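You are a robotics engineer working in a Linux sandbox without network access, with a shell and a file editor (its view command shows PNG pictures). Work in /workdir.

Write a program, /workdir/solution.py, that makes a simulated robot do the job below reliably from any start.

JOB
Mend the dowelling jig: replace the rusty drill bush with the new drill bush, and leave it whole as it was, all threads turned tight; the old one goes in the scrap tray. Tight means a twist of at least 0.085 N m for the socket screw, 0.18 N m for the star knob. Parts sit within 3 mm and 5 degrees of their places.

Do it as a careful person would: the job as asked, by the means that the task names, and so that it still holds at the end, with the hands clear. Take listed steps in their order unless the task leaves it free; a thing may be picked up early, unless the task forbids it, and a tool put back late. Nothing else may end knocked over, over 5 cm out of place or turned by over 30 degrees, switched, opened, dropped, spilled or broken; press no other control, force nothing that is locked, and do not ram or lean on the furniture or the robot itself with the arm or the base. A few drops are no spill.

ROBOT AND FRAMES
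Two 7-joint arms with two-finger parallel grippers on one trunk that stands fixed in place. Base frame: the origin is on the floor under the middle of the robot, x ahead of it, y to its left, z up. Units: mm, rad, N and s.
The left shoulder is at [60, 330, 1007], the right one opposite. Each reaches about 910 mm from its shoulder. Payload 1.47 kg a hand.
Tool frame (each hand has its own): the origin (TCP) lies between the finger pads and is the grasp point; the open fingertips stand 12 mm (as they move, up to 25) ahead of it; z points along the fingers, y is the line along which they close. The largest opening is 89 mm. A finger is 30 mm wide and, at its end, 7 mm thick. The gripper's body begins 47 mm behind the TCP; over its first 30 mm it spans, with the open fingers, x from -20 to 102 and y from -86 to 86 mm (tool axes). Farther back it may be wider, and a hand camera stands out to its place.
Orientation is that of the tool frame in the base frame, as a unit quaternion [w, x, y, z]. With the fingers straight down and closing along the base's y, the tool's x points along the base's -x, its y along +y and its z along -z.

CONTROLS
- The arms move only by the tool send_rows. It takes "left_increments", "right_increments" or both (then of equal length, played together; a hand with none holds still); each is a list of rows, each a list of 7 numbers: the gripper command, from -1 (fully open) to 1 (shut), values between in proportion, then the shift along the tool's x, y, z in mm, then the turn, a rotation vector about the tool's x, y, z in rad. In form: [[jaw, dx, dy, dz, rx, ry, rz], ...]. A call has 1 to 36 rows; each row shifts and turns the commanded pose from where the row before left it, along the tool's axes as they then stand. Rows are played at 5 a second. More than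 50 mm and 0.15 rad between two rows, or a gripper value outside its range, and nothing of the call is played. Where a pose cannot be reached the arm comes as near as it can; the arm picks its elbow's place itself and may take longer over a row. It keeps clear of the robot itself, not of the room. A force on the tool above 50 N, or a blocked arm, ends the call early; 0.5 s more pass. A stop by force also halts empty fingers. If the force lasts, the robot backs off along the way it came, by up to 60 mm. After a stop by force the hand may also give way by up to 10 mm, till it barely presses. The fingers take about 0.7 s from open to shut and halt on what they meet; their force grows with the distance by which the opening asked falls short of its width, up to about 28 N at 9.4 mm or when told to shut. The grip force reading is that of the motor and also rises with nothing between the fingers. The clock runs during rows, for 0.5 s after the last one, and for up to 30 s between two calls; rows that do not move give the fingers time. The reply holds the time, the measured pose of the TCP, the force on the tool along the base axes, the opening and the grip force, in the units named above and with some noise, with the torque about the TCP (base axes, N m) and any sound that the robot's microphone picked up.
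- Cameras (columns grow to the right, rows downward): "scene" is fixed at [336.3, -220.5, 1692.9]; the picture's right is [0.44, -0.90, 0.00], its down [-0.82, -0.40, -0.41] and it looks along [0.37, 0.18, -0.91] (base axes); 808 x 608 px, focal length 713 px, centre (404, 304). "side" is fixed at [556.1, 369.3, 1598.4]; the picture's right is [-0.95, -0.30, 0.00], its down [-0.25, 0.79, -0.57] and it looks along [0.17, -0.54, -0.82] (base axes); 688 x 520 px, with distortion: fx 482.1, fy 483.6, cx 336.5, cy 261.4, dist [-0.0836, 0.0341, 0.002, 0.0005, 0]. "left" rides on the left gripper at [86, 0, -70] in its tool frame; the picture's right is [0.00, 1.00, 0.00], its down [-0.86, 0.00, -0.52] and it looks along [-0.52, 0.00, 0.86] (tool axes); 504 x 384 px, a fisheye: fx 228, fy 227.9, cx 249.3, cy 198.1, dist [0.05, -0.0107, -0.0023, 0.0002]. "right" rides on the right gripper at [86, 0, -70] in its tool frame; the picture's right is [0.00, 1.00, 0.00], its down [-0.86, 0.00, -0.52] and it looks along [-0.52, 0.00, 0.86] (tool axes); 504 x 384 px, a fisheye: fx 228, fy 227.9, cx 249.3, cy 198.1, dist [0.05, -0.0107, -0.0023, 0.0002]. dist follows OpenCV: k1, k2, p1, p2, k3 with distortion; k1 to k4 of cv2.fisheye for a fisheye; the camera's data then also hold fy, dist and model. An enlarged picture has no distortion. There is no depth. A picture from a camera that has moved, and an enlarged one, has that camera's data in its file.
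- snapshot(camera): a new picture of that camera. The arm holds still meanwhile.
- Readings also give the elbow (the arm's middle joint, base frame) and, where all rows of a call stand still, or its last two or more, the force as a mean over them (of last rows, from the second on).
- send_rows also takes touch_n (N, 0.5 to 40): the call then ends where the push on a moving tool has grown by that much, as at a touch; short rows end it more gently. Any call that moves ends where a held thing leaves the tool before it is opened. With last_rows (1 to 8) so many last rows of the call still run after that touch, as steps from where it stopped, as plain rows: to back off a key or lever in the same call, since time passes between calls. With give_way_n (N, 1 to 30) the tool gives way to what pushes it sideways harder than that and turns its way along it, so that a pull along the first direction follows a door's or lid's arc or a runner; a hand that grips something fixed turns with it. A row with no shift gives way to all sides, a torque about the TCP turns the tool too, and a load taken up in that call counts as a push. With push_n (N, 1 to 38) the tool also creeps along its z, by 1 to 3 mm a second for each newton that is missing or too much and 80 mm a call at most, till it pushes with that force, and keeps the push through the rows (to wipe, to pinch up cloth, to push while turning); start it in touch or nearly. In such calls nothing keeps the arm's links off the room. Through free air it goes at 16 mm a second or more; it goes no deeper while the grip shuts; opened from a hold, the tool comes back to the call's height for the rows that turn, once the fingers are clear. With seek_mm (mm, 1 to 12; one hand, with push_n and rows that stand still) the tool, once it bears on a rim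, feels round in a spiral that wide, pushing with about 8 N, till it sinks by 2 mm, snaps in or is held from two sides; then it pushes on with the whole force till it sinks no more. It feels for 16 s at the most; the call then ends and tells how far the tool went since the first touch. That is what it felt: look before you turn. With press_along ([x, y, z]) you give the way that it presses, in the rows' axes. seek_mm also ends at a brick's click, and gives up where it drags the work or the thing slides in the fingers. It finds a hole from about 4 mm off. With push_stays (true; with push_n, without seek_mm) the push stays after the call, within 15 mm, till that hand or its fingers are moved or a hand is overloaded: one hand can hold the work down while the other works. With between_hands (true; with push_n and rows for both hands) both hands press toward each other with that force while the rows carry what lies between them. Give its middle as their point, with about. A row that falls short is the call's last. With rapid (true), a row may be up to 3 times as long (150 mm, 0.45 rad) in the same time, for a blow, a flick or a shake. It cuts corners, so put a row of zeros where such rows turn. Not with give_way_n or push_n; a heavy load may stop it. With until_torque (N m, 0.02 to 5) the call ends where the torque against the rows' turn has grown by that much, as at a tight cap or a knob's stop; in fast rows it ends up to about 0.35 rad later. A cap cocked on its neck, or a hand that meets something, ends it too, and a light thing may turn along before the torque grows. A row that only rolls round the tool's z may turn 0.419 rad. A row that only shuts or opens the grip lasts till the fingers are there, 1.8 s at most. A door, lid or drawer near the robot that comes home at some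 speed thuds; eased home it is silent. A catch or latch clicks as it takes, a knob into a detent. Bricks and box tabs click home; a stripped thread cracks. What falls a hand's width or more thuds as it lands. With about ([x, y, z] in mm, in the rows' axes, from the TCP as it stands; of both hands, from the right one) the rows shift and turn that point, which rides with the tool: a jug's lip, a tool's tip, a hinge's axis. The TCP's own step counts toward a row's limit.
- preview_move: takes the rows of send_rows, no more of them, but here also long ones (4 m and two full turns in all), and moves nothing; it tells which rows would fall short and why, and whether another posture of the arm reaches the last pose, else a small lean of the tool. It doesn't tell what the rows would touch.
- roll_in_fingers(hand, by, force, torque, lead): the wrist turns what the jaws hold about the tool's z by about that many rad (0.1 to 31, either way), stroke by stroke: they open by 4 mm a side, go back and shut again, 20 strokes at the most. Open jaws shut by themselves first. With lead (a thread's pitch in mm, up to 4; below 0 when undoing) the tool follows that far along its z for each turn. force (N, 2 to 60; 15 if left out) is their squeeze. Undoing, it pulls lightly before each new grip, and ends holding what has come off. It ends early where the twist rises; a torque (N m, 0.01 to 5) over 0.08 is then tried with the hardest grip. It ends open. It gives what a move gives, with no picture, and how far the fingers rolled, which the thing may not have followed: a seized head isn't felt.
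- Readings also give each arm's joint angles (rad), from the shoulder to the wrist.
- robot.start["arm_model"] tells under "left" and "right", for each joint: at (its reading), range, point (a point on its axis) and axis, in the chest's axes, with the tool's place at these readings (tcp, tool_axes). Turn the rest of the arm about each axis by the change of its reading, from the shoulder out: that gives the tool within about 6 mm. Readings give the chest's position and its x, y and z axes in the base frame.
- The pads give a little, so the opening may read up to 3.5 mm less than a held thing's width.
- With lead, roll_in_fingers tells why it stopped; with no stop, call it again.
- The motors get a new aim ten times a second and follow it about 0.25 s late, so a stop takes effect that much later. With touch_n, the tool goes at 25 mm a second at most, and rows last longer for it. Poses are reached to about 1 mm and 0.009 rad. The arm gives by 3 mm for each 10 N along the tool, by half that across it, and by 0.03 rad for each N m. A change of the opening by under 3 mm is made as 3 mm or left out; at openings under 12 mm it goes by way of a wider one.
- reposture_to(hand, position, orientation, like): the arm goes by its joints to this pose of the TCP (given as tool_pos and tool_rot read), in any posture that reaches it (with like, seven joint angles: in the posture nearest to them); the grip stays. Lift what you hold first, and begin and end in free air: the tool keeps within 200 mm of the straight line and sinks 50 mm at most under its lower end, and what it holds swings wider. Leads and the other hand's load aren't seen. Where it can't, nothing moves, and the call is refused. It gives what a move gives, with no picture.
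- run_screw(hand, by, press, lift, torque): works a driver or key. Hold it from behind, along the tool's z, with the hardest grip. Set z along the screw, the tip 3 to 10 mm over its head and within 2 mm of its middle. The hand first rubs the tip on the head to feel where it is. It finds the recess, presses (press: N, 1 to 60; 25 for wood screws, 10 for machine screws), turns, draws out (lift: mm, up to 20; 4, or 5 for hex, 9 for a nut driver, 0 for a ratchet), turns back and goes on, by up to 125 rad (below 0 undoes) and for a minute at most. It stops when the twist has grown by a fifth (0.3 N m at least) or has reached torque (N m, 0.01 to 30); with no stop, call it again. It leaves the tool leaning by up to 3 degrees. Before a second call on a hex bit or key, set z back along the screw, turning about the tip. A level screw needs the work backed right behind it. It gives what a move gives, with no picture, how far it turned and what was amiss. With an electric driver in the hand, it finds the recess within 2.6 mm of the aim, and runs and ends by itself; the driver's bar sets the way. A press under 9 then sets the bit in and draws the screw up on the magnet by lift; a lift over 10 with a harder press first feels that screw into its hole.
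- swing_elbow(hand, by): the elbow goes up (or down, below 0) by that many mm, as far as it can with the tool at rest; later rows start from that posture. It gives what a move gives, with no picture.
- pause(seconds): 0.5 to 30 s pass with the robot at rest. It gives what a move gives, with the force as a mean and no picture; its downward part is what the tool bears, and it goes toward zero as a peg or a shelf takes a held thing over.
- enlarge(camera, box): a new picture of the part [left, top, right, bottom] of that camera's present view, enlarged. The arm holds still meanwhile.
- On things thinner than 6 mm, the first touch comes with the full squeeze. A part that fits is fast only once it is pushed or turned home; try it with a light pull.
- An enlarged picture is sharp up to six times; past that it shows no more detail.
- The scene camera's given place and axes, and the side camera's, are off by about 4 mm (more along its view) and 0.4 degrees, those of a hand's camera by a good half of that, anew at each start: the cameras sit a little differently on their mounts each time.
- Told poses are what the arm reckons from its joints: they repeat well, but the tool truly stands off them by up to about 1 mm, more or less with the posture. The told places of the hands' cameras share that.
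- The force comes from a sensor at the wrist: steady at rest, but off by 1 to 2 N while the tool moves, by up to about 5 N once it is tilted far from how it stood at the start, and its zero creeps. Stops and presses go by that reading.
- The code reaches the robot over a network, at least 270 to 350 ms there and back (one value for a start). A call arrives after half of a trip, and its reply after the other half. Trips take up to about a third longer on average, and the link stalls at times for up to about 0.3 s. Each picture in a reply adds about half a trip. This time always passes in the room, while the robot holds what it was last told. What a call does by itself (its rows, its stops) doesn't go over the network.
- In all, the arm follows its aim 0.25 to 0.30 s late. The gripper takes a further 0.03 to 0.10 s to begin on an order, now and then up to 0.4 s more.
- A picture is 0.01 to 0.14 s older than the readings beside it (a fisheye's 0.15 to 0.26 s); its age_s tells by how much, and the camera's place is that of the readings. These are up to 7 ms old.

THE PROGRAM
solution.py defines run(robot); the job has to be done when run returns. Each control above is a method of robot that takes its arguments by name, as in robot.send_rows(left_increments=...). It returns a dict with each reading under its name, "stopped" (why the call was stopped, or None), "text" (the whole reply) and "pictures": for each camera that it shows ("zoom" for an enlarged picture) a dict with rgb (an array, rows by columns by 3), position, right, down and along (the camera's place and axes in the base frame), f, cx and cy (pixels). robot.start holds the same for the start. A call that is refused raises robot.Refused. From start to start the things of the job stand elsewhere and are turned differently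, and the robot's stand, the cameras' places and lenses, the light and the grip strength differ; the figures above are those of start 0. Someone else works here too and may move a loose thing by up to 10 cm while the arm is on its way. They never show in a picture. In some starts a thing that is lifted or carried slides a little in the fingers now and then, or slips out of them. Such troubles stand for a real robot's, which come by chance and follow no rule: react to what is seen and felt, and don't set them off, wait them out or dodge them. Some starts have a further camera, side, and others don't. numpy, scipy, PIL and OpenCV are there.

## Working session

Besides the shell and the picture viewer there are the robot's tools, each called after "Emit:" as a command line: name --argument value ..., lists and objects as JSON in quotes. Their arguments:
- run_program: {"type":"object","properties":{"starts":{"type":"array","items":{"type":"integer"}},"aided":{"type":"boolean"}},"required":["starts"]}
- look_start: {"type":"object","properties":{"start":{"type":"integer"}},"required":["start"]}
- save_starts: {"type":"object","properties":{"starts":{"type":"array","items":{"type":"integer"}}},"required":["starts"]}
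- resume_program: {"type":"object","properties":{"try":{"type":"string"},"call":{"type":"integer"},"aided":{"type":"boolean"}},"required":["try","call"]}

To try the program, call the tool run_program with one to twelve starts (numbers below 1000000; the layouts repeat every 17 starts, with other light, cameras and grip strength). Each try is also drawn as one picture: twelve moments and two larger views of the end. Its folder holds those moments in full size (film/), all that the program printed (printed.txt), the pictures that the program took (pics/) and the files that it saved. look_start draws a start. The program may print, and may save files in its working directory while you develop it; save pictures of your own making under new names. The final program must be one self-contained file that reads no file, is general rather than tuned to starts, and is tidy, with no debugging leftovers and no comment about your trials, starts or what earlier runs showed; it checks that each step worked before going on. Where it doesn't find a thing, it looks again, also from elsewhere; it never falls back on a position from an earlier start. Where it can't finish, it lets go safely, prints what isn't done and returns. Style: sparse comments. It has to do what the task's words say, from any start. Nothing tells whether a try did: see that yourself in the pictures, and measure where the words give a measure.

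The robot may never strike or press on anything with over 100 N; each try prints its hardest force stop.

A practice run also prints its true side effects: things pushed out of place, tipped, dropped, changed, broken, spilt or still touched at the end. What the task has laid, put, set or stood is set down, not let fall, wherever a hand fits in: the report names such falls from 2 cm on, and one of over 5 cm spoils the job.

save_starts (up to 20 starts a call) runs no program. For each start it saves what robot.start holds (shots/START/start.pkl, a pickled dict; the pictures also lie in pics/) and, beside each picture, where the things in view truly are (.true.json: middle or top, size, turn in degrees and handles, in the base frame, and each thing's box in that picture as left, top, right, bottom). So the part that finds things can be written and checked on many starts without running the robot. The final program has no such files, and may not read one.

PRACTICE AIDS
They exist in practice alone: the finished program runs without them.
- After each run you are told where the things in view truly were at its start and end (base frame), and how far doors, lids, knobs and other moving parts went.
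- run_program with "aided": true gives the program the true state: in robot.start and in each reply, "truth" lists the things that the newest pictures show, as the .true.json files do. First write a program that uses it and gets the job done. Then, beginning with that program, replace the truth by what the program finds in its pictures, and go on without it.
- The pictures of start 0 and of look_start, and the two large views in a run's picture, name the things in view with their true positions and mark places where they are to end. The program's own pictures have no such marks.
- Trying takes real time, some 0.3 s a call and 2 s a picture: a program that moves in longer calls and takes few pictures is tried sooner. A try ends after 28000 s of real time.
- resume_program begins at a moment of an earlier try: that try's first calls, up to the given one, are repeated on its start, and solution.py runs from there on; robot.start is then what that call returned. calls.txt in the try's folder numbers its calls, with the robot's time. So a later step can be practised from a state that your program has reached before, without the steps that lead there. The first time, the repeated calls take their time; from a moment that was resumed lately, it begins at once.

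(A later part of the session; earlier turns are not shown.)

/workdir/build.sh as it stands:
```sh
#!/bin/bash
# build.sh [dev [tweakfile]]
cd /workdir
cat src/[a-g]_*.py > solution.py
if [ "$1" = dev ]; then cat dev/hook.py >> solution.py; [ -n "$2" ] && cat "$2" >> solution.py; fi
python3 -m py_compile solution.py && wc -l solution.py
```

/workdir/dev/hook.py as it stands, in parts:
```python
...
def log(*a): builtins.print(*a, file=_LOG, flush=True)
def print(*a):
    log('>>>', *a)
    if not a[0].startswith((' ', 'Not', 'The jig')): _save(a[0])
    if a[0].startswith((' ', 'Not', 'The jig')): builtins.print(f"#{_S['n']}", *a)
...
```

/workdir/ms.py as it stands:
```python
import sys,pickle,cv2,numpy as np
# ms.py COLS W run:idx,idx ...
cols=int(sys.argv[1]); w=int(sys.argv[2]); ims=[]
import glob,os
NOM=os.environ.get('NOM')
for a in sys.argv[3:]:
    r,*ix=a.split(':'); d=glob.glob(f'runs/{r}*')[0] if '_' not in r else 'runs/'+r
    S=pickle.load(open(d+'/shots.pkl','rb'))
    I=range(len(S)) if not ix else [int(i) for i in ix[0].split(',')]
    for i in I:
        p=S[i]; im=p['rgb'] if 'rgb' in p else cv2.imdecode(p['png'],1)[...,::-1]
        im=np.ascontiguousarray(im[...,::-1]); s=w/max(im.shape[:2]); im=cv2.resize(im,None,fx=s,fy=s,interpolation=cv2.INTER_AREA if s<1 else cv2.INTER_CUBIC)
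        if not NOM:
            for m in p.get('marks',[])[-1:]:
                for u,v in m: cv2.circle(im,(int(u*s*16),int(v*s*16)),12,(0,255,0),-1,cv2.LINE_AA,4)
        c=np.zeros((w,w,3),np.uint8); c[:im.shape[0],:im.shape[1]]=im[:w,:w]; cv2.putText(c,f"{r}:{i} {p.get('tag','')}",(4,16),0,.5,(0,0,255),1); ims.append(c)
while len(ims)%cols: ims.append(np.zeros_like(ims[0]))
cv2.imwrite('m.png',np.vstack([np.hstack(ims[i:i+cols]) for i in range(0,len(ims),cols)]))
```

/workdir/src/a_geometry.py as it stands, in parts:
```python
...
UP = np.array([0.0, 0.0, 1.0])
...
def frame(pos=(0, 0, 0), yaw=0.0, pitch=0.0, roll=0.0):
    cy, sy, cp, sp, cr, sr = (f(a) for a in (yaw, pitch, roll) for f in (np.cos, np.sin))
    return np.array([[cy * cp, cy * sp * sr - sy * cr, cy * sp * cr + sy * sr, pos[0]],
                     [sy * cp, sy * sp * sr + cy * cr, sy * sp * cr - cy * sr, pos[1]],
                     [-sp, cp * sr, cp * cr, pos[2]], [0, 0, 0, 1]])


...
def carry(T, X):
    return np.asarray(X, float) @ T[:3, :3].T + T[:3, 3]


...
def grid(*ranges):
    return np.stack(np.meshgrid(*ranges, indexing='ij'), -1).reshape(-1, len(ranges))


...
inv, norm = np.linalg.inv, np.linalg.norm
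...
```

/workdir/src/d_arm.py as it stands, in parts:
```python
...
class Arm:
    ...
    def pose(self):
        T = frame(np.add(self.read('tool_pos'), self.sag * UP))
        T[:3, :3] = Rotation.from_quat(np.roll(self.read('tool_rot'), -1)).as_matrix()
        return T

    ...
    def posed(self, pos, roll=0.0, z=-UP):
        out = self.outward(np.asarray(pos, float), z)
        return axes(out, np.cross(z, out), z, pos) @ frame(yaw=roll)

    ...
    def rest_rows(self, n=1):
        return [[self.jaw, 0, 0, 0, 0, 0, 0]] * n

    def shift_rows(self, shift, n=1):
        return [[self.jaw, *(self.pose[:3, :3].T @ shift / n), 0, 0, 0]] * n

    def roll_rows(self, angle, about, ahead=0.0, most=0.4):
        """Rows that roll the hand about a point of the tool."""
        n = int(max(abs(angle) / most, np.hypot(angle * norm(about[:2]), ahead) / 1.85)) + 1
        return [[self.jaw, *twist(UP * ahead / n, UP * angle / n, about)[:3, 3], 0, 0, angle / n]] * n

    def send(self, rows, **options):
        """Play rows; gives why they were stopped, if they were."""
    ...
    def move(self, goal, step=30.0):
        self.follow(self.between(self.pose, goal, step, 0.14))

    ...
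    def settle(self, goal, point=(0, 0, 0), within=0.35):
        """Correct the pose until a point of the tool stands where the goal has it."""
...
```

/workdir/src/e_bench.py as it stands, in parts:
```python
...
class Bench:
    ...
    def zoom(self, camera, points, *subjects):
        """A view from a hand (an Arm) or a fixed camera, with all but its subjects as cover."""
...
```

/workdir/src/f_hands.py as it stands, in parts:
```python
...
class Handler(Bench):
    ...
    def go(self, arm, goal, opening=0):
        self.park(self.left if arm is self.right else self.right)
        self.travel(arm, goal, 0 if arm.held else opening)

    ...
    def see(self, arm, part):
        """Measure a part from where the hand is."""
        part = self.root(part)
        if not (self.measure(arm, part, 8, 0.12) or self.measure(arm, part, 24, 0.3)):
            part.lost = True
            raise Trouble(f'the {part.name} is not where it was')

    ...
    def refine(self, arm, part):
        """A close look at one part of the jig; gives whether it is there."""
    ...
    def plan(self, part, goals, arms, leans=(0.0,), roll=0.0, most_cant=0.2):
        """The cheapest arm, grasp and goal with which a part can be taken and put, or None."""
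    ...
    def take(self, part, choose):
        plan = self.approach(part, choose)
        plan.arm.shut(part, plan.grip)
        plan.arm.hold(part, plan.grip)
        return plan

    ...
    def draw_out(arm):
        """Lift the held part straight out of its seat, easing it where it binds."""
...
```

```bash
cd /workdir && cat > dev/x_key.py <<'E'
def TWEAK(J):
    def work():
        a=J.right; key=J.key
        for s in (J.unfold,J.align,J.level): s()
        print('key')
        J.take(key, lambda: J.plan(key, [(0, key.pose)], [a]))
        log('vision tip',key.offset[:3,3],'hole tip',carry(inv(a.pose),carry(J.block.pose,(0,0,5))))
        tip=carry(inv(a.pose),carry(J.block.pose,(0,0,5)))
        J.draw_out(a)
        def pic(tag,more=()):
            P=carry(a.pose,grid((-8,8),(-8,8),(72,114)))
            J.zoom(a,np.vstack([P,*more]),key); _SH[-1]['tag']=tag; log('  pic',len(_SH)-1,tag)
        pic('over hole')
        a.move(frame(a.pose[:3,:3]@(8,10,0))@a.pose); pic('over block')
        J.zoom(a,carry(a.pose,grid((-42,42),(-12,12),(-8,114))),key)
        key.offset=frame(tip-key.offset[:3,3]*1)@key.offset
        sc=J.screws[1]
        def tool(p,roll): 
            T=a.posed(p+108*UP,roll); return frame(p-carry(T,tip))@T
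        head=carry(sc.pose,(0,0,26))
        J.go(a,frame((0,0,0))@tool(head+17*UP,-1.0)@frame((-25,0,0))); J.see(a,J.body); J.refine(a,sc)
        head=carry(sc.pose,(0,0,26)); log('head',head)
        a.move(tool(head+8*UP,-1.0)@frame((-8,0,0))); pic('short of head',[head[None]]); J.refine(a,sc); 
        a.move(tool(head+8*UP,-1.0)@frame((12,0,0))); pic('past head',[head[None]])
        a.move(tool(head+8*UP,-1.0)@frame((0,12,0))); pic('beside head',[head[None]]); J.refine(a,sc)
        a.move(tool(head+3*UP,-1.0)); pic('over head')
        def rep(tag):
            d=carry(a.pose,tip)-head; R=a.pose[:3,:3]
            log(f'   = {tag} tip(tool xy) {(R.T@d)[:2].round(2)} z {d[2]:.2f} F {(R.T@(a.force-F0)).round(1)} Tz {a.torque} r {a.turn:.2f}')
        first=True
        for off in [(0,0),(.8,0),(-.8,0),(0,.8),(0,-.8),(1.6,0),(-1.6,0),(0,1.6),(0,-1.6),(1.2,1.2),(-1.2,1.2),(1.2,-1.2),(-1.2,-1.2),(2.4,0),(-2.4,0),(0,2.4),(0,-2.4),(0,0)]:
            G=tool(head+2.5*UP,-1.0)@frame((*off,0))
            a.move(G); a.settle(G,tip,0.5); a.send(a.rest_rows(2)); F0=a.force
            log('--- off',off); rep('hover')
            a.send(a.shift_rows(-7*UP,7),touch_n=2); rep('touch')
            a.send(a.rest_rows(5),push_n=5); rep('push')
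            if (carry(a.pose,tip)-head)[2]>-2.5:
                a.send(a.roll_rows(1.15,tip,most=0.1),push_n=5,until_torque=0.04); rep('roll')
            if (carry(a.pose,tip)-head)[2]<-2.5 and first:
                first=False; pic('in')
                for d in [0.03]*5+[-0.03]*12+[0.03]*4:
                    if d>0 and a.torque>0.06 or d<0 and a.torque<-0.05: continue
                    a.send(a.roll_rows(d,tip)); rep('step')
            else:
                a.send(a.roll_rows(-0.06,tip)); rep('back')
            for k in range(4):
                way=head[2]+3-carry(a.pose,tip)[2]
                if way<1.5: break
                st=a.send(a.shift_rows(way*UP,int(way)+1),touch_n=6); rep('lift '+str(bool(st)))
                if st: a.send(a.roll_rows(-0.03*np.sign(a.torque),tip))
        pic('end'); J.go(a,tool(head+17*UP,-1.0)@frame((-25,0,0))); J.see(a,J.body); J.refine(a,sc); log('head',carry(sc.pose,(0,0,26)))
    J.work=work
E
./build.sh dev dev/x_key.py
```

```text
2174 solution.py
```

Emit:
run_program --starts '[0,2,9]' --aided true

```text
start 0: the program ran to its end; ended at 440 s after 236 calls; force stops 0; side effects: jig key is still touched; picture: runs/021_start0/film.png
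truly, at the start (base frame, mm): dowelling jig body middle [637.0, -106.0, 782.0], turned -43.0 degrees; drill bush middle [607.0, -91.0, 779.0], turned -43.0 degrees; drill bush middle [662.0, 167.0, 769.0], turned -64.0 degrees; drill bush middle [654.0, -135.0, 779.0], turned -43.0 degrees; keeper plate middle [637.0, -106.0, 792.0], turned -43.0 degrees; stop bar middle [649.0, -93.0, 801.0], turned -43.0 degrees; socket screw middle [589.0, -74.0, 786.0], turned -43.0 degrees; socket screw middle [672.0, -152.0, 786.0], turned -43.0 degrees; star knob middle [649.0, -93.0, 820.0], turned -43.0 degrees; rusty drill bush middle [630.0, -113.0, 779.0], turned -43.0 degrees; scrap tray top [790.0, -350.0, 753.0], turned -90.0 degrees; tee handle hex key middle [633.0, -349.0, 810.0], turned -90.0 degrees; jig repair job board middle [705.0, -100.0, 767.0], turned -90.0 degrees
truly, at the end (base frame, mm): dowelling jig body middle [638.0, -106.0, 782.0], turned -43.0 degrees; drill bush middle [608.0, -91.0, 779.0], turned -43.0 degrees; drill bush middle [662.0, 167.0, 769.0], turned -64.0 degrees; drill bush middle [654.0, -135.0, 779.0], turned -43.0 degrees; keeper plate middle [638.0, -106.0, 792.0], turned -43.0 degrees; stop bar middle [649.0, -93.0, 801.0], turned -43.0 degrees; socket screw middle [589.0, -74.0, 786.0], turned -43.0 degrees; socket screw middle [673.0, -152.0, 786.0], turned -46.0 degrees; star knob middle [649.0, -93.0, 820.0], turned -43.0 degrees; rusty drill bush middle [631.0, -113.0, 779.0], turned -43.0 degrees; scrap tray top [790.0, -350.0, 753.0], turned -90.0 degrees; tee handle hex key middle [660.0, -175.0, 872.0], turned 74.0 degrees; jig repair job board middle [705.0, -100.0, 767.0], turned -90.0 degrees; scrap tray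 middle [790.0, -350.0, 760.0], turned -90.0 degrees; dowelling jig leaflet middle [1015.0, -93.0, 873.0], turned -94.0 degrees; care kit job board middle [705.0, -155.0, 540.0], turned -90.0 degrees

start 2: the program ran to its end; ended at 466 s after 240 calls; force stops 0; side effects: jig key is still touched; picture: runs/021_start2/film.png
truly, at the start (base frame, mm): dowelling jig body middle [704.0, -205.0, 782.0], turned -40.0 degrees; drill bush middle [673.0, -192.0, 779.0], turned -40.0 degrees; drill bush middle [840.0, 148.0, 749.0], turned 22.0 degrees; drill bush middle [722.0, -233.0, 779.0], turned -40.0 degrees; keeper plate middle [704.0, -205.0, 792.0], turned -40.0 degrees; stop bar middle [715.0, -192.0, 801.0], turned -40.0 degrees; socket screw middle [654.0, -176.0, 786.0], turned -40.0 degrees; socket screw middle [741.0, -249.0, 786.0], turned -40.0 degrees; star knob middle [715.0, -192.0, 820.0], turned -40.0 degrees; rusty drill bush middle [698.0, -213.0, 779.0], turned -40.0 degrees; scrap tray top [790.0, -450.0, 753.0], turned -90.0 degrees; tee handle hex key middle [633.0, -449.0, 810.0], turned -90.0 degrees
truly, at the end (base frame, mm): dowelling jig body middle [704.0, -205.0, 782.0], turned -40.0 degrees; drill bush middle [673.0, -192.0, 779.0], turned -40.0 degrees; drill bush middle [840.0, 148.0, 749.0], turned 22.0 degrees; drill bush middle [722.0, -233.0, 779.0], turned -40.0 degrees; keeper plate middle [704.0, -205.0, 792.0], turned -40.0 degrees; stop bar middle [715.0, -192.0, 801.0], turned -40.0 degrees; socket screw middle [654.0, -176.0, 786.0], turned -40.0 degrees; socket screw middle [742.0, -249.0, 786.0], turned -45.0 degrees; star knob middle [715.0, -192.0, 820.0], turned -40.0 degrees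; rusty drill bush middle [698.0, -213.0, 779.0], turned -40.0 degrees; scrap tray top [790.0, -450.0, 753.0], turned -90.0 degrees; tee handle hex key middle [732.0, -272.0, 873.0], turned 64.0 degrees; jig repair job board middle [705.0, -200.0, 767.0], turned -90.0 degrees; scrap tray middle [790.0, -450.0, 760.0], turned -90.0 degrees; dowelling jig leaflet middle [1042.0, -83.0, 873.0], turned -93.0 degrees; care kit job board middle [705.0, -255.0, 540.0], turned -90.0 degrees

start 9: the program ran to its end; ended at 413 s after 220 calls; force stops 0; side effects: jig key is still touched; picture: runs/021_start9/film.png
truly, at the start (base frame, mm): dowelling jig body middle [605.0, -185.0, 782.0], turned -95.0 degrees; drill bush middle [598.0, -152.0, 779.0], turned -95.0 degrees; drill bush middle [685.0, 147.0, 769.0], turned -123.0 degrees; drill bush middle [592.0, -216.0, 779.0], turned -95.0 degrees; keeper plate middle [605.0, -185.0, 792.0], turned -95.0 degrees; stop bar middle [622.0, -186.0, 801.0], turned -95.0 degrees; socket screw middle [600.0, -127.0, 786.0], turned -95.0 degrees; socket screw middle [589.0, -240.0, 786.0], turned -95.0 degrees; star knob middle [622.0, -186.0, 820.0], turned -95.0 degrees; rusty drill bush middle [595.0, -184.0, 779.0], turned -95.0 degrees; scrap tray top [790.0, -400.0, 753.0], turned -90.0 degrees; tee handle hex key middle [633.0, -399.0, 810.0], turned -90.0 degrees; jig repair job board middle [705.0, -150.0, 767.0], turned -90.0 degrees
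truly, at the end (base frame, mm): dowelling jig body middle [604.0, -185.0, 782.0], turned -97.0 degrees; drill bush middle [597.0, -152.0, 779.0], turned -97.0 degrees; drill bush middle [685.0, 147.0, 769.0], turned -123.0 degrees; drill bush middle [590.0, -215.0, 779.0], turned -97.0 degrees; keeper plate middle [604.0, -185.0, 792.0], turned -97.0 degrees; stop bar middle [620.0, -187.0, 801.0], turned -97.0 degrees; socket screw middle [601.0, -127.0, 786.0], turned -97.0 degrees; socket screw middle [587.0, -240.0, 786.0], turned -112.0 degrees; star knob middle [620.0, -187.0, 820.0], turned -97.0 degrees; rusty drill bush middle [594.0, -184.0, 779.0], turned -97.0 degrees; scrap tray top [790.0, -400.0, 753.0], turned -90.0 degrees; tee handle hex key middle [575.0, -266.0, 871.0], turned 67.0 degrees; jig repair job board middle [705.0, -150.0, 767.0], turned -90.0 degrees; scrap tray middle [790.0, -400.0, 760.0], turned -90.0 degrees; care kit job board middle [705.0, -205.0, 540.0], turned -90.0 degrees
```

```bash
cd /workdir; grep -E 'vision tip|^head|pic |refine|^---|   = |match.*key' runs/021_start0/log.txt | grep -v 'hover' | sed 's/tip(tool xy)//; s/  */ /g' | cut -c1-140
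```

```text
 match[9] hex key 1.00 moved 3.7 c[ 632.8 -346.9 808.4] yaw 90.1 tilt 2.1 | err [-0.2 2.1 -1.6] true yaw -90.0 tilt 2
vision tip [ 0.52 0.16 108.57] hole tip [ 2.67 2.88 105.84]
 pic 10 over hole
 pic 11 over block
#32 enlarge right [228, 111, 279, 161] _zoom<refine<_refine<work
 refine[14] socket screw True 0.95 moved [ 0.12 -0.54 0. ] c[ 670.9 -151.5 786. ] yaw -43.1 tilt 0.0 | err [-1.1 0.5 0. ] true yaw -43.0 til
head [ 670.85 -151.52 799. ]
 pic 15 short of head
#35 enlarge right [229, 131, 279, 182] _zoom<refine<_refine<work
 refine[16] socket screw True 0.92 moved [0.02 0.15 0. ] c[ 670.9 -151.4 786. ] yaw -43.1 tilt 0.0 | err [-1.1 0.6 0. ] true yaw -43.0 tilt 
 pic 17 past head
 pic 18 beside head
#40 enlarge right [217, 141, 267, 191] _zoom<refine<_refine<work
 refine[19] socket screw True 0.92 moved [ 0.09 -0.01 0. ] c[ 671. -151.4 786. ] yaw -43.1 tilt 0.0 | err [-1. 0.6 0. ] true yaw -43.0 tilt 
 pic 20 over head
--- off (0, 0)
 = touch [-0.45 -0.48] z -0.16 F [ 0.3 -0.1 -0.8] Tz 0.01 r -1.00
 = push [-0.29 -0.32] z -0.16 F [-0.5 -1.3 -5.1] Tz 0.01 r -1.00
 = roll [-0.32 1.49] z -0.14 F [-2.6 0.1 -6.2] Tz 0.0 r 0.16
 = back [0.15 1.33] z -0.25 F [-1.4 0.3 -6.7] Tz 0.0 r 0.10
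 = lift False [0.25 1.35] z -0.25 F [-0.1 0.2 -3.3] Tz 0.01 r 0.10
 = lift False [0.05 1.22] z 2.85 F [0.3 0.1 0. ] Tz 0.0 r 0.10
--- off (0.8, 0)
 = touch [0.38 0.09] z -0.03 F [-0.5 0. -1. ] Tz 0.0 r -1.00
 = push [0.53 0.25] z -0.13 F [-1. -0.8 -4.5] Tz 0.0 r -1.00
 = roll [0.34 0.55] z -0.23 F [-2.1 0.6 -6.2] Tz 0.01 r 0.15
 = back [0.99 0.47] z -0.22 F [-1.9 0.4 -6. ] Tz 0.01 r 0.10
 = lift False [0.79 0.51] z -0.21 F [ 0.3 0. -1.3] Tz 0.01 r 0.10
 = lift False [0.2 0.42] z 1.98 F [ 0. 0.4 -0.1] Tz 0.0 r 0.10
--- off (-0.8, 0)
 = touch [ 0.05 -0. ] z -0.13 F [ 0.6 -0. -1. ] Tz 0.01 r -1.00
 = push [0.18 0.07] z -0.13 F [-0.1 -0.9 -4.1] Tz 0.01 r -1.00
 = roll [0.04 1.2 ] z -0.03 F [-2.6 0.5 -4.8] Tz 0.0 r 0.15
 = back [0.8 0.97] z -0.15 F [-0.3 0.2 -4.9] Tz -0.01 r 0.09
 = lift False [0.66 0.74] z -0.15 F [ 0.7 -0.1 -1.3] Tz 0.0 r 0.09
 = lift False [0.23 0.23] z 2.65 F [ 0.2 -0.3 -0.1] Tz 0.0 r 0.09
--- off (0, 0.8)
 = touch [0.11 1.39] z -0.03 F [ 0.1 -0.1 -0.9] Tz 0.0 r -1.00
 = push [0.17 1.59] z -0.03 F [-0.6 -1. -3.9] Tz 0.0 r -1.00
 = roll [0.62 0.69] z -0.23 F [-2.2 1.1 -5.5] Tz 0.01 r 0.16
 = back [0.96 0.84] z -0.21 F [-0.7 0.8 -4.6] Tz 0.0 r 0.10
 = lift False [0.96 0.84] z -0.21 F [ 0.5 0.4 -0.8] Tz 0.01 r 0.10
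 = lift False [0.43 0.96] z 2.69 F [-0.2 0.1 0.1] Tz 0.0 r 0.10
--- off (0, -0.8)
 = touch [ 0.03 -0.9 ] z -0.13 F [-0.2 0.1 -0.8] Tz 0.01 r -1.00
 = push [ 0.18 -0.74] z -0.13 F [-1. -0.7 -3.9] Tz 0.02 r -1.00
 = roll [-0.78 0.32] z -0.14 F [-1.8 1.1 -6.3] Tz 0.0 r 0.16
 = back [-0.21 0.15] z -0.13 F [-2.4 0.7 -6. ] Tz 0.01 r 0.10
 = lift False [-0. 0.25] z -0.12 F [-0.2 0.2 -0.9] Tz 0.01 r 0.10
 = lift False [-0.6 0.04] z 2.27 F [-0. 0.3 -0.1] Tz 0.01 r 0.10
--- off (1.6, 0)
 = touch [1.67 0.99] z -0.23 F [-0.3 0.1 -1.1] Tz 0.01 r -1.00
 = push [1.82 1.15] z -0.33 F [-0.8 -0.6 -4.2] Tz 0.01 r -1.00
 = roll [ 1.15 -0.93] z -0.03 F [-0.7 1. -5.2] Tz 0.0 r 0.16
 = back [ 1.22 -0.95] z -0.25 F [-1.1 1.3 -5.2] Tz 0.01 r 0.09
 = lift False [ 1.33 -0.95] z -0.24 F [ 0.1 0.9 -1.3] Tz 0.01 r 0.09
 = lift False [ 1.19 -1.48] z 2.75 F [ 0. 0.7 -0.1] Tz 0.01 r 0.09
--- off (-1.6, 0)
 = touch [-1.55 0.62] z -0.03 F [-0.3 -0.2 -1.2] Tz 0.01 r -1.00
 = push [-1.52 0.71] z -0.13 F [-0.8 -0.9 -4.4] Tz 0.02 r -1.00
 = roll [-0.95 2.62] z -0.23 F [-2.8 0.3 -5.7] Tz 0.01 r 0.15
 = back [0.03 3.62] z -1.41 F [-0.8 1.4 -4.3] Tz 0.01 r 0.10
 = lift False [-0.79 1.94] z 0.69 F [-0.1 0.2 -0.6] Tz 0.01 r 0.10
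 = lift False [-0.47 2.43] z 3.49 F [-0.1 -0.1 -0.5] Tz 0.01 r 0.10
--- off (0, 1.6)
 = touch [0.19 1.97] z -0.24 F [-0. -0.2 -0.8] Tz 0.01 r -1.00
 = push [0.22 2.07] z -0.34 F [-0.7 -0.9 -4. ] Tz 0.0 r -1.00
 = roll [1.17 1.57] z -0.24 F [-2.9 0.1 -5.2] Tz 0.02 r 0.15
 = back [1.81 1.63] z -0.24 F [-2. 0.4 -4.3] Tz 0.01 r 0.09
 = lift False [1.56 0.95] z 0.16 F [-0.4 -0.3 0.2] Tz 0.02 r 0.09
 = lift False [2.16 1.13] z 2.77 F [-0.2 0. 0.3] Tz 0.0 r 0.09
--- off (0, -1.6)
 = touch [-0.15 -1.48] z -0.05 F [-0.5 -0.2 -1. ] Tz 0.02 r -0.99
 = push [ 0. -1.32] z -0.05 F [-1.1 -1. -4. ] Tz 0.01 r -0.99
 = roll [-1.12 -0.33] z -0.15 F [-1. 0.7 -5. ] Tz 0.01 r 0.16
 = back [-0.74 -0.33] z -0.14 F [-0.6 -0.2 -3.6] Tz 0.01 r 0.10
 = lift False [-0.85 -0.33] z -0.05 F [ 0.4 -0.3 -1. ] Tz 0.0 r 0.09
 = lift False [-1.51 -0.04] z 2.46 F [-0.4 -0.1 0.1] Tz 0.01 r 0.10
--- off (1.2, 1.2)
 = touch [0.37 1.19] z -0.14 F [ 0.3 0.2 -0.9] Tz 0.01 r -1.00
 = push [0.43 1.38] z -0.24 F [-0.4 -0.7 -4.1] Tz 0.02 r -1.00
 = roll [1.24 1.01] z -0.35 F [-2. -0.2 -5.3] Tz 0.01 r 0.15
 = back [1.83 1.17] z -0.34 F [-0.4 -0.2 -3.7] Tz 0.01 r 0.09
 = lift False [1.51 1.22] z 0.26 F [ 0.3 0. -0.2] Tz 0.01 r 0.09
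 = lift False [1.65 0.92] z 2.56 F [ 0.5 -0.3 -0.3] Tz 0.01 r 0.09
--- off (-1.2, 1.2)
 = touch [-0.9 1.46] z -0.14 F [ 0.3 0.1 -0.9] Tz 0.01 r -1.00
 = push [-0.75 1.63] z -0.24 F [-0.2 -0.6 -3.9] Tz 0.0 r -1.00
 = roll [0.72 3.68] z -1.43 F [-2.1 1.3 -4.7] Tz 0.0 r 0.16
 = back [0.86 3.78] z -1.43 F [-1.3 1.5 -4.4] Tz 0.0 r 0.09
 = lift False [0.64 1.35] z 0.15 F [ 0.1 -0.1 0.4] Tz 0.01 r 0.09
 = lift False [1.05 1.92] z 3.26 F [ 0.3 -0.7 0.2] Tz 0.01 r 0.09
--- off (1.2, -1.2)
 = touch [ 2.01 -1.61] z -1.44 F [ 0.5 -0.6 0. ] Tz 0.01 r -1.00
 = push [ 2.28 -2.01] z -6.04 F [ 0.6 -1.5 -1.9] Tz 0.02 r -1.00
 pic 21 in
 = step [ 2.21 -2.08] z -6.04 F [ 0.8 -1.3 -3.6] Tz 0.01 r -0.97
 = step [ 1.87 -2.31] z -6.15 F [ 0.7 -1. -3.5] Tz 0.02 r -0.94
 = step [ 1.76 -2.23] z -6.14 F [ 0.5 -0.9 -3.3] Tz 0.0 r -0.91
 = step [ 1.48 -2.31] z -6.05 F [ 0.9 -0.8 -3.4] Tz 0.0 r -0.88
 = step [ 1.43 -2.43] z -6.15 F [ 0.4 -1. -3.2] Tz 0.0 r -0.86
 = step [ 1.44 -2.4 ] z -6.05 F [ 0.8 -1.5 -3.2] Tz 0.01 r -0.88
 = step [ 1.31 -2.1 ] z -6.05 F [ 0.6 -0.7 -3.1] Tz 0.0 r -0.91
 = step [ 1.54 -2.3 ] z -6.15 F [ 0.4 -0.4 -3.3] Tz 0.01 r -0.94
 = step [ 1.57 -2.05] z -6.15 F [ 1.1 -0.6 -3. ] Tz 0.0 r -0.97
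 = step [ 1.68 -2.21] z -6.15 F [ 0.2 -0.6 -3.2] Tz 0.01 r -1.00
 = step [ 1.74 -2.22] z -6.15 F [ 1.1 -0.9 -3.4] Tz 0.01 r -1.04
 = step [ 1.98 -2.01] z -6.14 F [ 1.4 -0.9 -3.6] Tz 0.01 r -1.07
 = step [ 2.12 -1.88] z -6.14 F [ 1. -0.8 -3.7] Tz 0.01 r -1.09
 = step [ 2.15 -1.94] z -6.14 F [ 0.9 -1.1 -3.6] Tz 0.02 r -1.12
 = step [ 1.98 -1.78] z -6.14 F [ 0.4 0.1 -3.5] Tz 0.01 r -1.16
 = step [ 2.19 -2.03] z -6.15 F [ 0.8 -0.8 -3.2] Tz 0.01 r -1.18
 = step [ 2.23 -1.68] z -6.15 F [ 1.3 -1.8 -3.6] Tz 0.01 r -1.21
 = step [ 1.99 -1.82] z -6.15 F [ 0.6 -0.3 -3.7] Tz 0.01 r -1.19
 = step [ 1.85 -2. ] z -6.15 F [ 1.1 -0.5 -3.4] Tz 0.01 r -1.16
 = step [ 1.73 -2.05] z -6.15 F [ 1.2 -1.2 -3.3] Tz 0.01 r -1.13
 = step [ 1.65 -2.16] z -6.15 F [ 0.7 -0.7 -3.2] Tz 0.01 r -1.10
 = lift False [ 1.52 -1.44] z 1.95 F [-0.1 -0.3 -0.1] Tz 0.01 r -1.10
--- off (-1.2, -1.2)
 = touch [-1.55 -0.87] z -0.22 F [-0. 0.1 -0.9] Tz 0.01 r -1.00
 = push [-1.4 -0.71] z -0.22 F [-0.6 -0.7 -4. ] Tz 0.02 r -1.00
 = roll [-1.16 1.23] z -0.12 F [-2. 1.5 -6.7] Tz 0.01 r 0.16
 = back [-0.86 1.16] z -0.11 F [-1. 0. -5.1] Tz 0.01 r 0.10
 = lift False [-0.76 1.18] z -0.01 F [ 0.3 0.1 -1.5] Tz 0.01 r 0.10
 = lift False [-1.15 1.11] z 1.89 F [-0.1 0.3 0. ] Tz 0.0 r 0.10
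--- off (2.4, 0)
 = touch [2.51 0.21] z -0.23 F [ 0.3 0.3 -0.6] Tz 0.0 r -1.00
 = push [2.54 0.54] z -0.23 F [-0.3 -0.6 -4. ] Tz 0.01 r -1.00
 = roll [ 2.16 -2.39] z -0.12 F [-0.3 -0.1 -4.1] Tz 0.01 r 0.16
 = back [ 2.46 -2.34] z -0.12 F [ 0.1 -0.3 -4.2] Tz 0.01 r 0.10
 = lift False [ 1.29 -3.24] z -0.56 F [ 0.5 -1.4 -0.1] Tz 0.01 r 0.09
 = lift False [ 1.5 -1.99] z 2.55 F [ 0.5 -0.2 0.5] Tz 0.01 r 0.09
--- off (-2.4, 0)
 = touch [-2.12 0.38] z -0.34 F [-0.6 -0.4 -0.7] Tz 0.01 r -1.00
 = push [-1.97 0.55] z -0.34 F [-1.3 -1. -4. ] Tz 0.02 r -1.00
 = roll [-0.97 2.71] z -0.23 F [-1.9 0.4 -5.3] Tz 0.01 r 0.15
 = back [-0.84 2.75] z -0.24 F [-1.8 1.2 -5.6] Tz 0.01 r 0.09
 = lift False [-0.35 2.56] z -0.33 F [-0.2 1. -0.6] Tz 0.01 r 0.09
 = lift False [-0.73 2.37] z 2.47 F [-0.5 0.5 0.5] Tz 0.01 r 0.09
--- off (0, 2.4)
 = touch [0.14 2.85] z -0.23 F [ 0. -0. -1.] Tz 0.0 r -1.01
 = push [0.42 2.91] z -0.32 F [-0.4 -0.8 -4.4] Tz 0.01 r -1.01
 = roll [2.09 1.38] z -0.35 F [-1.9 0.3 -5. ] Tz 0.02 r 0.15
 = back [2.46 1.52] z -0.34 F [-1.1 0.4 -4.9] Tz 0.01 r 0.09
 = lift False [2.46 1.52] z -0.34 F [ 0.1 0.3 -1.1] Tz 0.0 r 0.10
 = lift False [1.88 1.19] z 4.05 F [-0.1 0.3 -0.2] Tz 0.01 r 0.10
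--- off (0, -2.4)
 = touch [-0.31 -2.64] z -0.56 F [ 0. 0.2 -0. ] Tz 0.01 r -1.00
 = push [-0.28 -2.51] z -6.46 F [-0.5 -0.8 -2.7] Tz 0.01 r -1.00
 = back [-0.06 -2.66] z -6.47 F [-1.5 -1.3 -5.7] Tz 0.02 r -1.05
 = lift False [ 0.08 -2.71] z -1.35 F [ 0.1 0.1 -0. ] Tz 0.01 r -1.05
 = lift False [ 0.08 -2.73] z 3.25 F [ 0.4 -0.2 0.4] Tz 0.0 r -1.05
--- off (0, 0)
 = touch [0.01 0.24] z -0.24 F [-0.1 -0.1 -0.7] Tz 0.01 r -1.01
 = push [0.22 0.36] z -0.24 F [-0.9 -1.2 -4.7] Tz 0.02 r -1.01
 = roll [0.59 0.98] z -0.43 F [-1.5 1.2 -6.2] Tz 0.02 r 0.15
 = back [0.93 0.8 ] z -0.43 F [-1.4 0.3 -4.8] Tz 0.0 r 0.09
 = lift False [0.6 0.94] z -0.33 F [ 0.4 0.2 -1.1] Tz 0.0 r 0.09
 = lift False [0.38 1.01] z 3.27 F [-0. 0.1 0.2] Tz 0.0 r 0.09
 pic 22 end
#236 enlarge right [230, 111, 281, 162] _zoom<refine<_refine<work
 refine[24] socket screw True 0.97 moved [-0.14 0.03 0. ] c[ 671.5 -151.1 786. ] yaw -43.0 tilt 0.0 | err [-1.5 0.9 0. ] true yaw -46.0 tilt
head [ 671.5 -151.12 799. ]
```

```bash
cd /workdir && for s in 2 9; do echo == $s; grep -E 'vision tip|^head|   = (touch|roll|lift True|push)' runs/021_start$s/log.txt | sed 's/tip(tool xy)//; s/  */ /g' | awk '/touch/{printf "\n%s",$0;next} /push/{printf " | p %s",substr($0,index($0," z "),8);next} {printf " | %s",$0}' | sed 's/= //g; s/Tz //g' | cut -c1-190; done; grep 'pic ' runs/021_start2/log.txt runs/021_start9/log.txt
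```

```text
== 2
 | vision tip [ -0.06 0.21 109.48] hole tip [ 2.05 -0.41 107.17] | head [ 742.49 -248.44 799. ]
 touch [-0.37 0.43] z 0.13 F [ 0.1 0.3 -0.9] -0.01 r -1.00 | p  z 0.03  |  roll [ 1.52 -0.86] z -0.14 F [-0.4 -0.4 -6.4] 0.0 r 0.15
 touch [0.02 0.23] z 0.03 F [-0.5 0.2 -1. ] -0.01 r -1.01 | p  z -0.07 |  roll [ 1.38 -0.86] z -0.06 F [-0.6 0.1 -4.7] 0.0 r 0.14
 touch [-0.6 0. ] z -0.07 F [ 0.2 0. -1.1] -0.01 r -1.00 | p  z -0.07 |  roll [ 0.66 -0.96] z 0.03 F [-0.5 0.1 -5.8] -0.01 r 0.14
 touch [0.24 1.12] z 0.03 F [-0. 0.4 -1. ] -0.01 r -1.00 | p  z -0.07 |  roll [ 2.69 -0.4 ] z 0.04 F [ 0.2 -0.6 -4.9] -0.01 r 0.15
 touch [ 0.54 -0.56] z 0.13 F [ 0.9 0.1 -1.5] -0.01 r -1.00 | p  z 0.03  |  roll [ 0.36 -0.86] z 0.03 F [-0.9 -1.4 -5.4] -0.01 r 0.15
 touch [ 1.64 -0.05] z 0.12 F [ 0.7 0.3 -0.5] 0.0 r -1.01 | p  z 0.02  |  roll [ 1.21 -1.95] z -0.18 F [-0.5 -0.4 -5.2] -0.01 r 0.14
 touch [-1.59 0.29] z 0.02 F [ 0. 0.1 -0.8] -0.01 r -1.00 | p  z -0.07 |  roll [0.46 0.59] z -0.05 F [-0.6 -0.9 -4.8] 0.0 r 0.15
 touch [0.1 1.24] z -0.08 F [-0.1 0.6 -0.9] -0.01 r -1.00 | p  z -0.18 |  roll [ 2.56 -0.27] z 0.03 F [ 0.8 0.7 -5. ] -0.01 r 0.14
 touch [-0.27 -2. ] z -0.08 F [ 0.1 0.3 -1.2] -0.02 r -1.00 | p  z -0.08 |  roll [-0.98 -1.78] z -0.07 F [-1.4 0. -6.2] 0.0 r 0.15
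 touch [1.85 1.39] z 0.02 F [-0.2 -0.4 -0.8] -0.01 r -1.00 | p  z -0.08 |  roll [ 2.9 -1.19] z -0.18 F [ 0.2 -0.1 -5.7] 0.0 r 0.16
 touch [-1.58 1.83] z 0.02 F [ 0.2 -0.1 -0.5] -0.01 r -1.00 | p  z -0.08 |  roll [2.01 1.69] z -0.27 F [ 0. 0.6 -4.3] 0.0 r 0.14
 touch [ 2.01 -1.5 ] z -0.07 F [ 0.2 0.1 -0.8] -0.01 r -0.99 | p  z -0.07 |  roll [ 0.83 -2.66] z -0.26 F [-0.1 -0.2 -4.7] -0.01 r 0.15
 touch [-0.75 -1.01] z 0.02 F [-0.1 -0.1 -0.4] -0.02 r -1.00 | p  z -0.08 |  roll [-2.08 -0.77] z -0.18 F [-2. -0.6 -5.4] -0.01 r 0.15
 touch [ 2.43 -0.26] z 0.03 F [ 0. 0. -0.5] -0.02 r -1.00 | p  z 0.03  |  roll [ 1.82 -2.56] z -0.16 F [-0.2 0.2 -5.9] -0.02 r 0.15
 touch [-2.41 -0.6 ] z -0.98 F [-0.3 -0.1 -0.2] -0.02 r -1.00 | p  z -0.88 |  roll [-2.65 -0.31] z -3.78 F [ 0.5 0.2 -0.6] -0.03 r -0.59
 touch [0.04 2.48] z 0.02 F [ 0.2 -0.1 -0.4] -0.01 r -1.01 | p  z 0.02  |  roll [3.74 0.67] z -0.26 F [ 0.4 0.2 -4.7] -0.02 r 0.15
 touch [-0.16 -2.09] z 0.02 F [ 0.1 0.3 -0.5] -0.02 r -1.00 | p  z -0.07 |  roll [-1.06 -1.46] z -0.27 F [-0.9 0.6 -3.7] -0.02 r 0.15
 touch [0.65 0.3 ] z 0.02 F [ 0.1 0.3 -0.7] -0.03 r -1.00 | p  z -0.08 |  roll [ 1.14 -0.93] z -0.07 F [-1.7 0.2 -6.2] -0.01 r 0.15 | head [ 742.79 -248.36 799. ]
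== 9
 | vision tip [ 0.93 -0.09 109.15] hole tip [ 3.73 1.92 106.84] | head [ 587.84 -242.03 799. ]
 touch [ 0.17 -0.65] z -0.05 F [-0. -0.2 -0.9] -0.01 r -1.01 | p  z -0.06 |  roll [2.13 1.06] z -1.42 F [ 1.7 0.8 -2.4] 0.0 r 0.15
 touch [1.69 0.41] z -1.53 F [ 0.3 0. -0.8] -0.01 r -1.00 | p  z -1.53 |  roll [0.79 0.42] z -3.46 F [ 0.6 -0.1 -1.7] 0.01 r -0.62
 touch [-1.3 -0.64] z -0.04 F [-0.3 -0.1 -0.7] 0.0 r -1.00 | p  z -0.06 |  roll [0.8 2.49] z 0.17 F [-0.1 1.3 -4.7] 0.0 r 0.16
 touch [0.51 1.06] z -0.03 F [-0.1 0.2 -0.8] -0.01 r -1.00 | p  z -0.04 |  roll [2.52 1.59] z -0.12 F [ 0.3 0.2 -4.1] 0.01 r 0.16
 touch [-0.16 -0.58] z 0.06 F [ 0. 0.2 -0.7] 0.0 r -1.00 | p  z 0.05  |  roll [ 0.8 -0. ] z -3.64 F [ 0.4 -0. -1.2] 0.01 r -0.58
 touch [1.38 0.14] z -1.04 F [ 0.3 0. -0.6] 0.01 r -1.00 | p  z -1.24 |  roll [ 0.71 -0.21] z -3.87 F [ 0.1 0.2 -1. ] 0.0 r -0.52
 touch [-1.99 0.21] z 0.15 F [-0.1 -0.1 -0.7] 0.0 r -1.01 | p  z 0.04  |  roll [0.07 3.64] z -0.13 F [-1.2 1.8 -5.3] 0.0 r 0.14
 touch [0.69 1.09] z -0.15 F [ 0.1 0.3 -0.4] 0.0 r -1.00 | p  z -0.26 |  roll [2.6 1.04] z -0.05 F [-0.8 0.9 -5.5] -0.01 r 0.14
 touch [-0.2 -1.51] z -0.05 F [ 0.1 -0.1 -0.7] -0.01 r -1.00 | p  z -0.06 |  roll [-0.44 0.23] z -1.41 F [ 0.1 0.3 -4.7] -0.01 r 0.15
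 touch [1.35 1.72] z -0.14 F [ 0. 0.2 -0.8] 0.0 r -1.00 | p  z -0.14 |  roll [3.25 0.83] z -0.10 F [-0.3 0.6 -4.8] 0.0 r 0.16
 touch [-1.38 1.37] z -0.14 F [ 0. -0.1 -0.7] 0.0 r -1.00 | p  z -0.15 |  roll [2.1 3.35] z -0.13 F [ 0.1 1. -4.3] -0.01 r 0.15
 touch [ 1.85 -0.25] z -0.84 F [ 0.7 1. -1. ] 0.0 r -1.00 | p  z -1.34 |  roll [ 0.97 -0.08] z -3.74 F [ 0.7 0.4 -1. ] 0.0 r -0.45
 touch [-1.74 -0.89] z -0.07 F [-0.1 0.1 -0.9] 0.0 r -1.00 | p  z -0.07 |  roll [-0.55 2.65] z -0.05 F [-0.3 1.5 -4.5] -0.01 r 0.15
 touch [ 2.18 -0.26] z -1.14 F [-0.4 0.4 -0.1] 0.0 r -1.00 | p  z -1.34 |  roll [ 0.97 -0.22] z -3.73 F [ 0. 0.5 -0.7] 0.0 r -0.38
 touch [-2.34 -0.14] z -0.13 F [-0. 0.1 -0.9] 0.0 r -1.01 | p  z -0.24 |  roll [-0.87 3.8 ] z -0.06 F [-1.2 1.6 -5.5] -0.01 r 0.14
 touch [-0.44 2.49] z -0.04 F [-0.3 -0. -0.9] 0.0 r -1.01 | p  z -0.05 |  roll [3.83 2.72] z -0.20 F [-0.7 1.7 -5.2] 0.0 r 0.15
 touch [ 0.5 -2.28] z -0.05 F [-0.2 -0. -0.6] 0.0 r -1.00 | p  z -0.06 |  roll [-0.06 0.22] z -1.23 F [ 0.3 0.9 -5. ] -0.01 r 0.15
 touch [ 0.24 -0.17] z -0.14 F [ 0.2 0.1 -0.8] 0.0 r -1.00 | p  z -0.15 |  roll [1.63 0.78] z -0.22 F [-0.5 0.4 -4.7] 0.01 r 0.16 | head [ 585.1 -241.75 799. ]
runs/021_start2/log.txt:  pic 10 over hole
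runs/021_start2/log.txt:  pic 11 over block
runs/021_start2/log.txt:  pic 15 short of head
runs/021_start2/log.txt:  pic 17 past head
runs/021_start2/log.txt:  pic 18 beside head
runs/021_start2/log.txt:  pic 20 over head
runs/021_start2/log.txt:  pic 21 in
runs/021_start2/log.txt:  pic 22 end
runs/021_start9/log.txt:  pic 10 over hole
runs/021_start9/log.txt:  pic 11 over block
runs/021_start9/log.txt:  pic 15 short of head
runs/021_start9/log.txt:  pic 17 past head
runs/021_start9/log.txt:  pic 18 beside head
runs/021_start9/log.txt:  pic 20 over head
runs/021_start9/log.txt:  pic 21 in
runs/021_start9/log.txt:  pic 22 end
```

```bash
cd /workdir && NOM=1 python3 ms.py 4 400 021_start0:11,15,17,18,20,21 021_start2:11,15,17,18,20,21 021_start9:11,15,18,21
```

```text
(no output)
```

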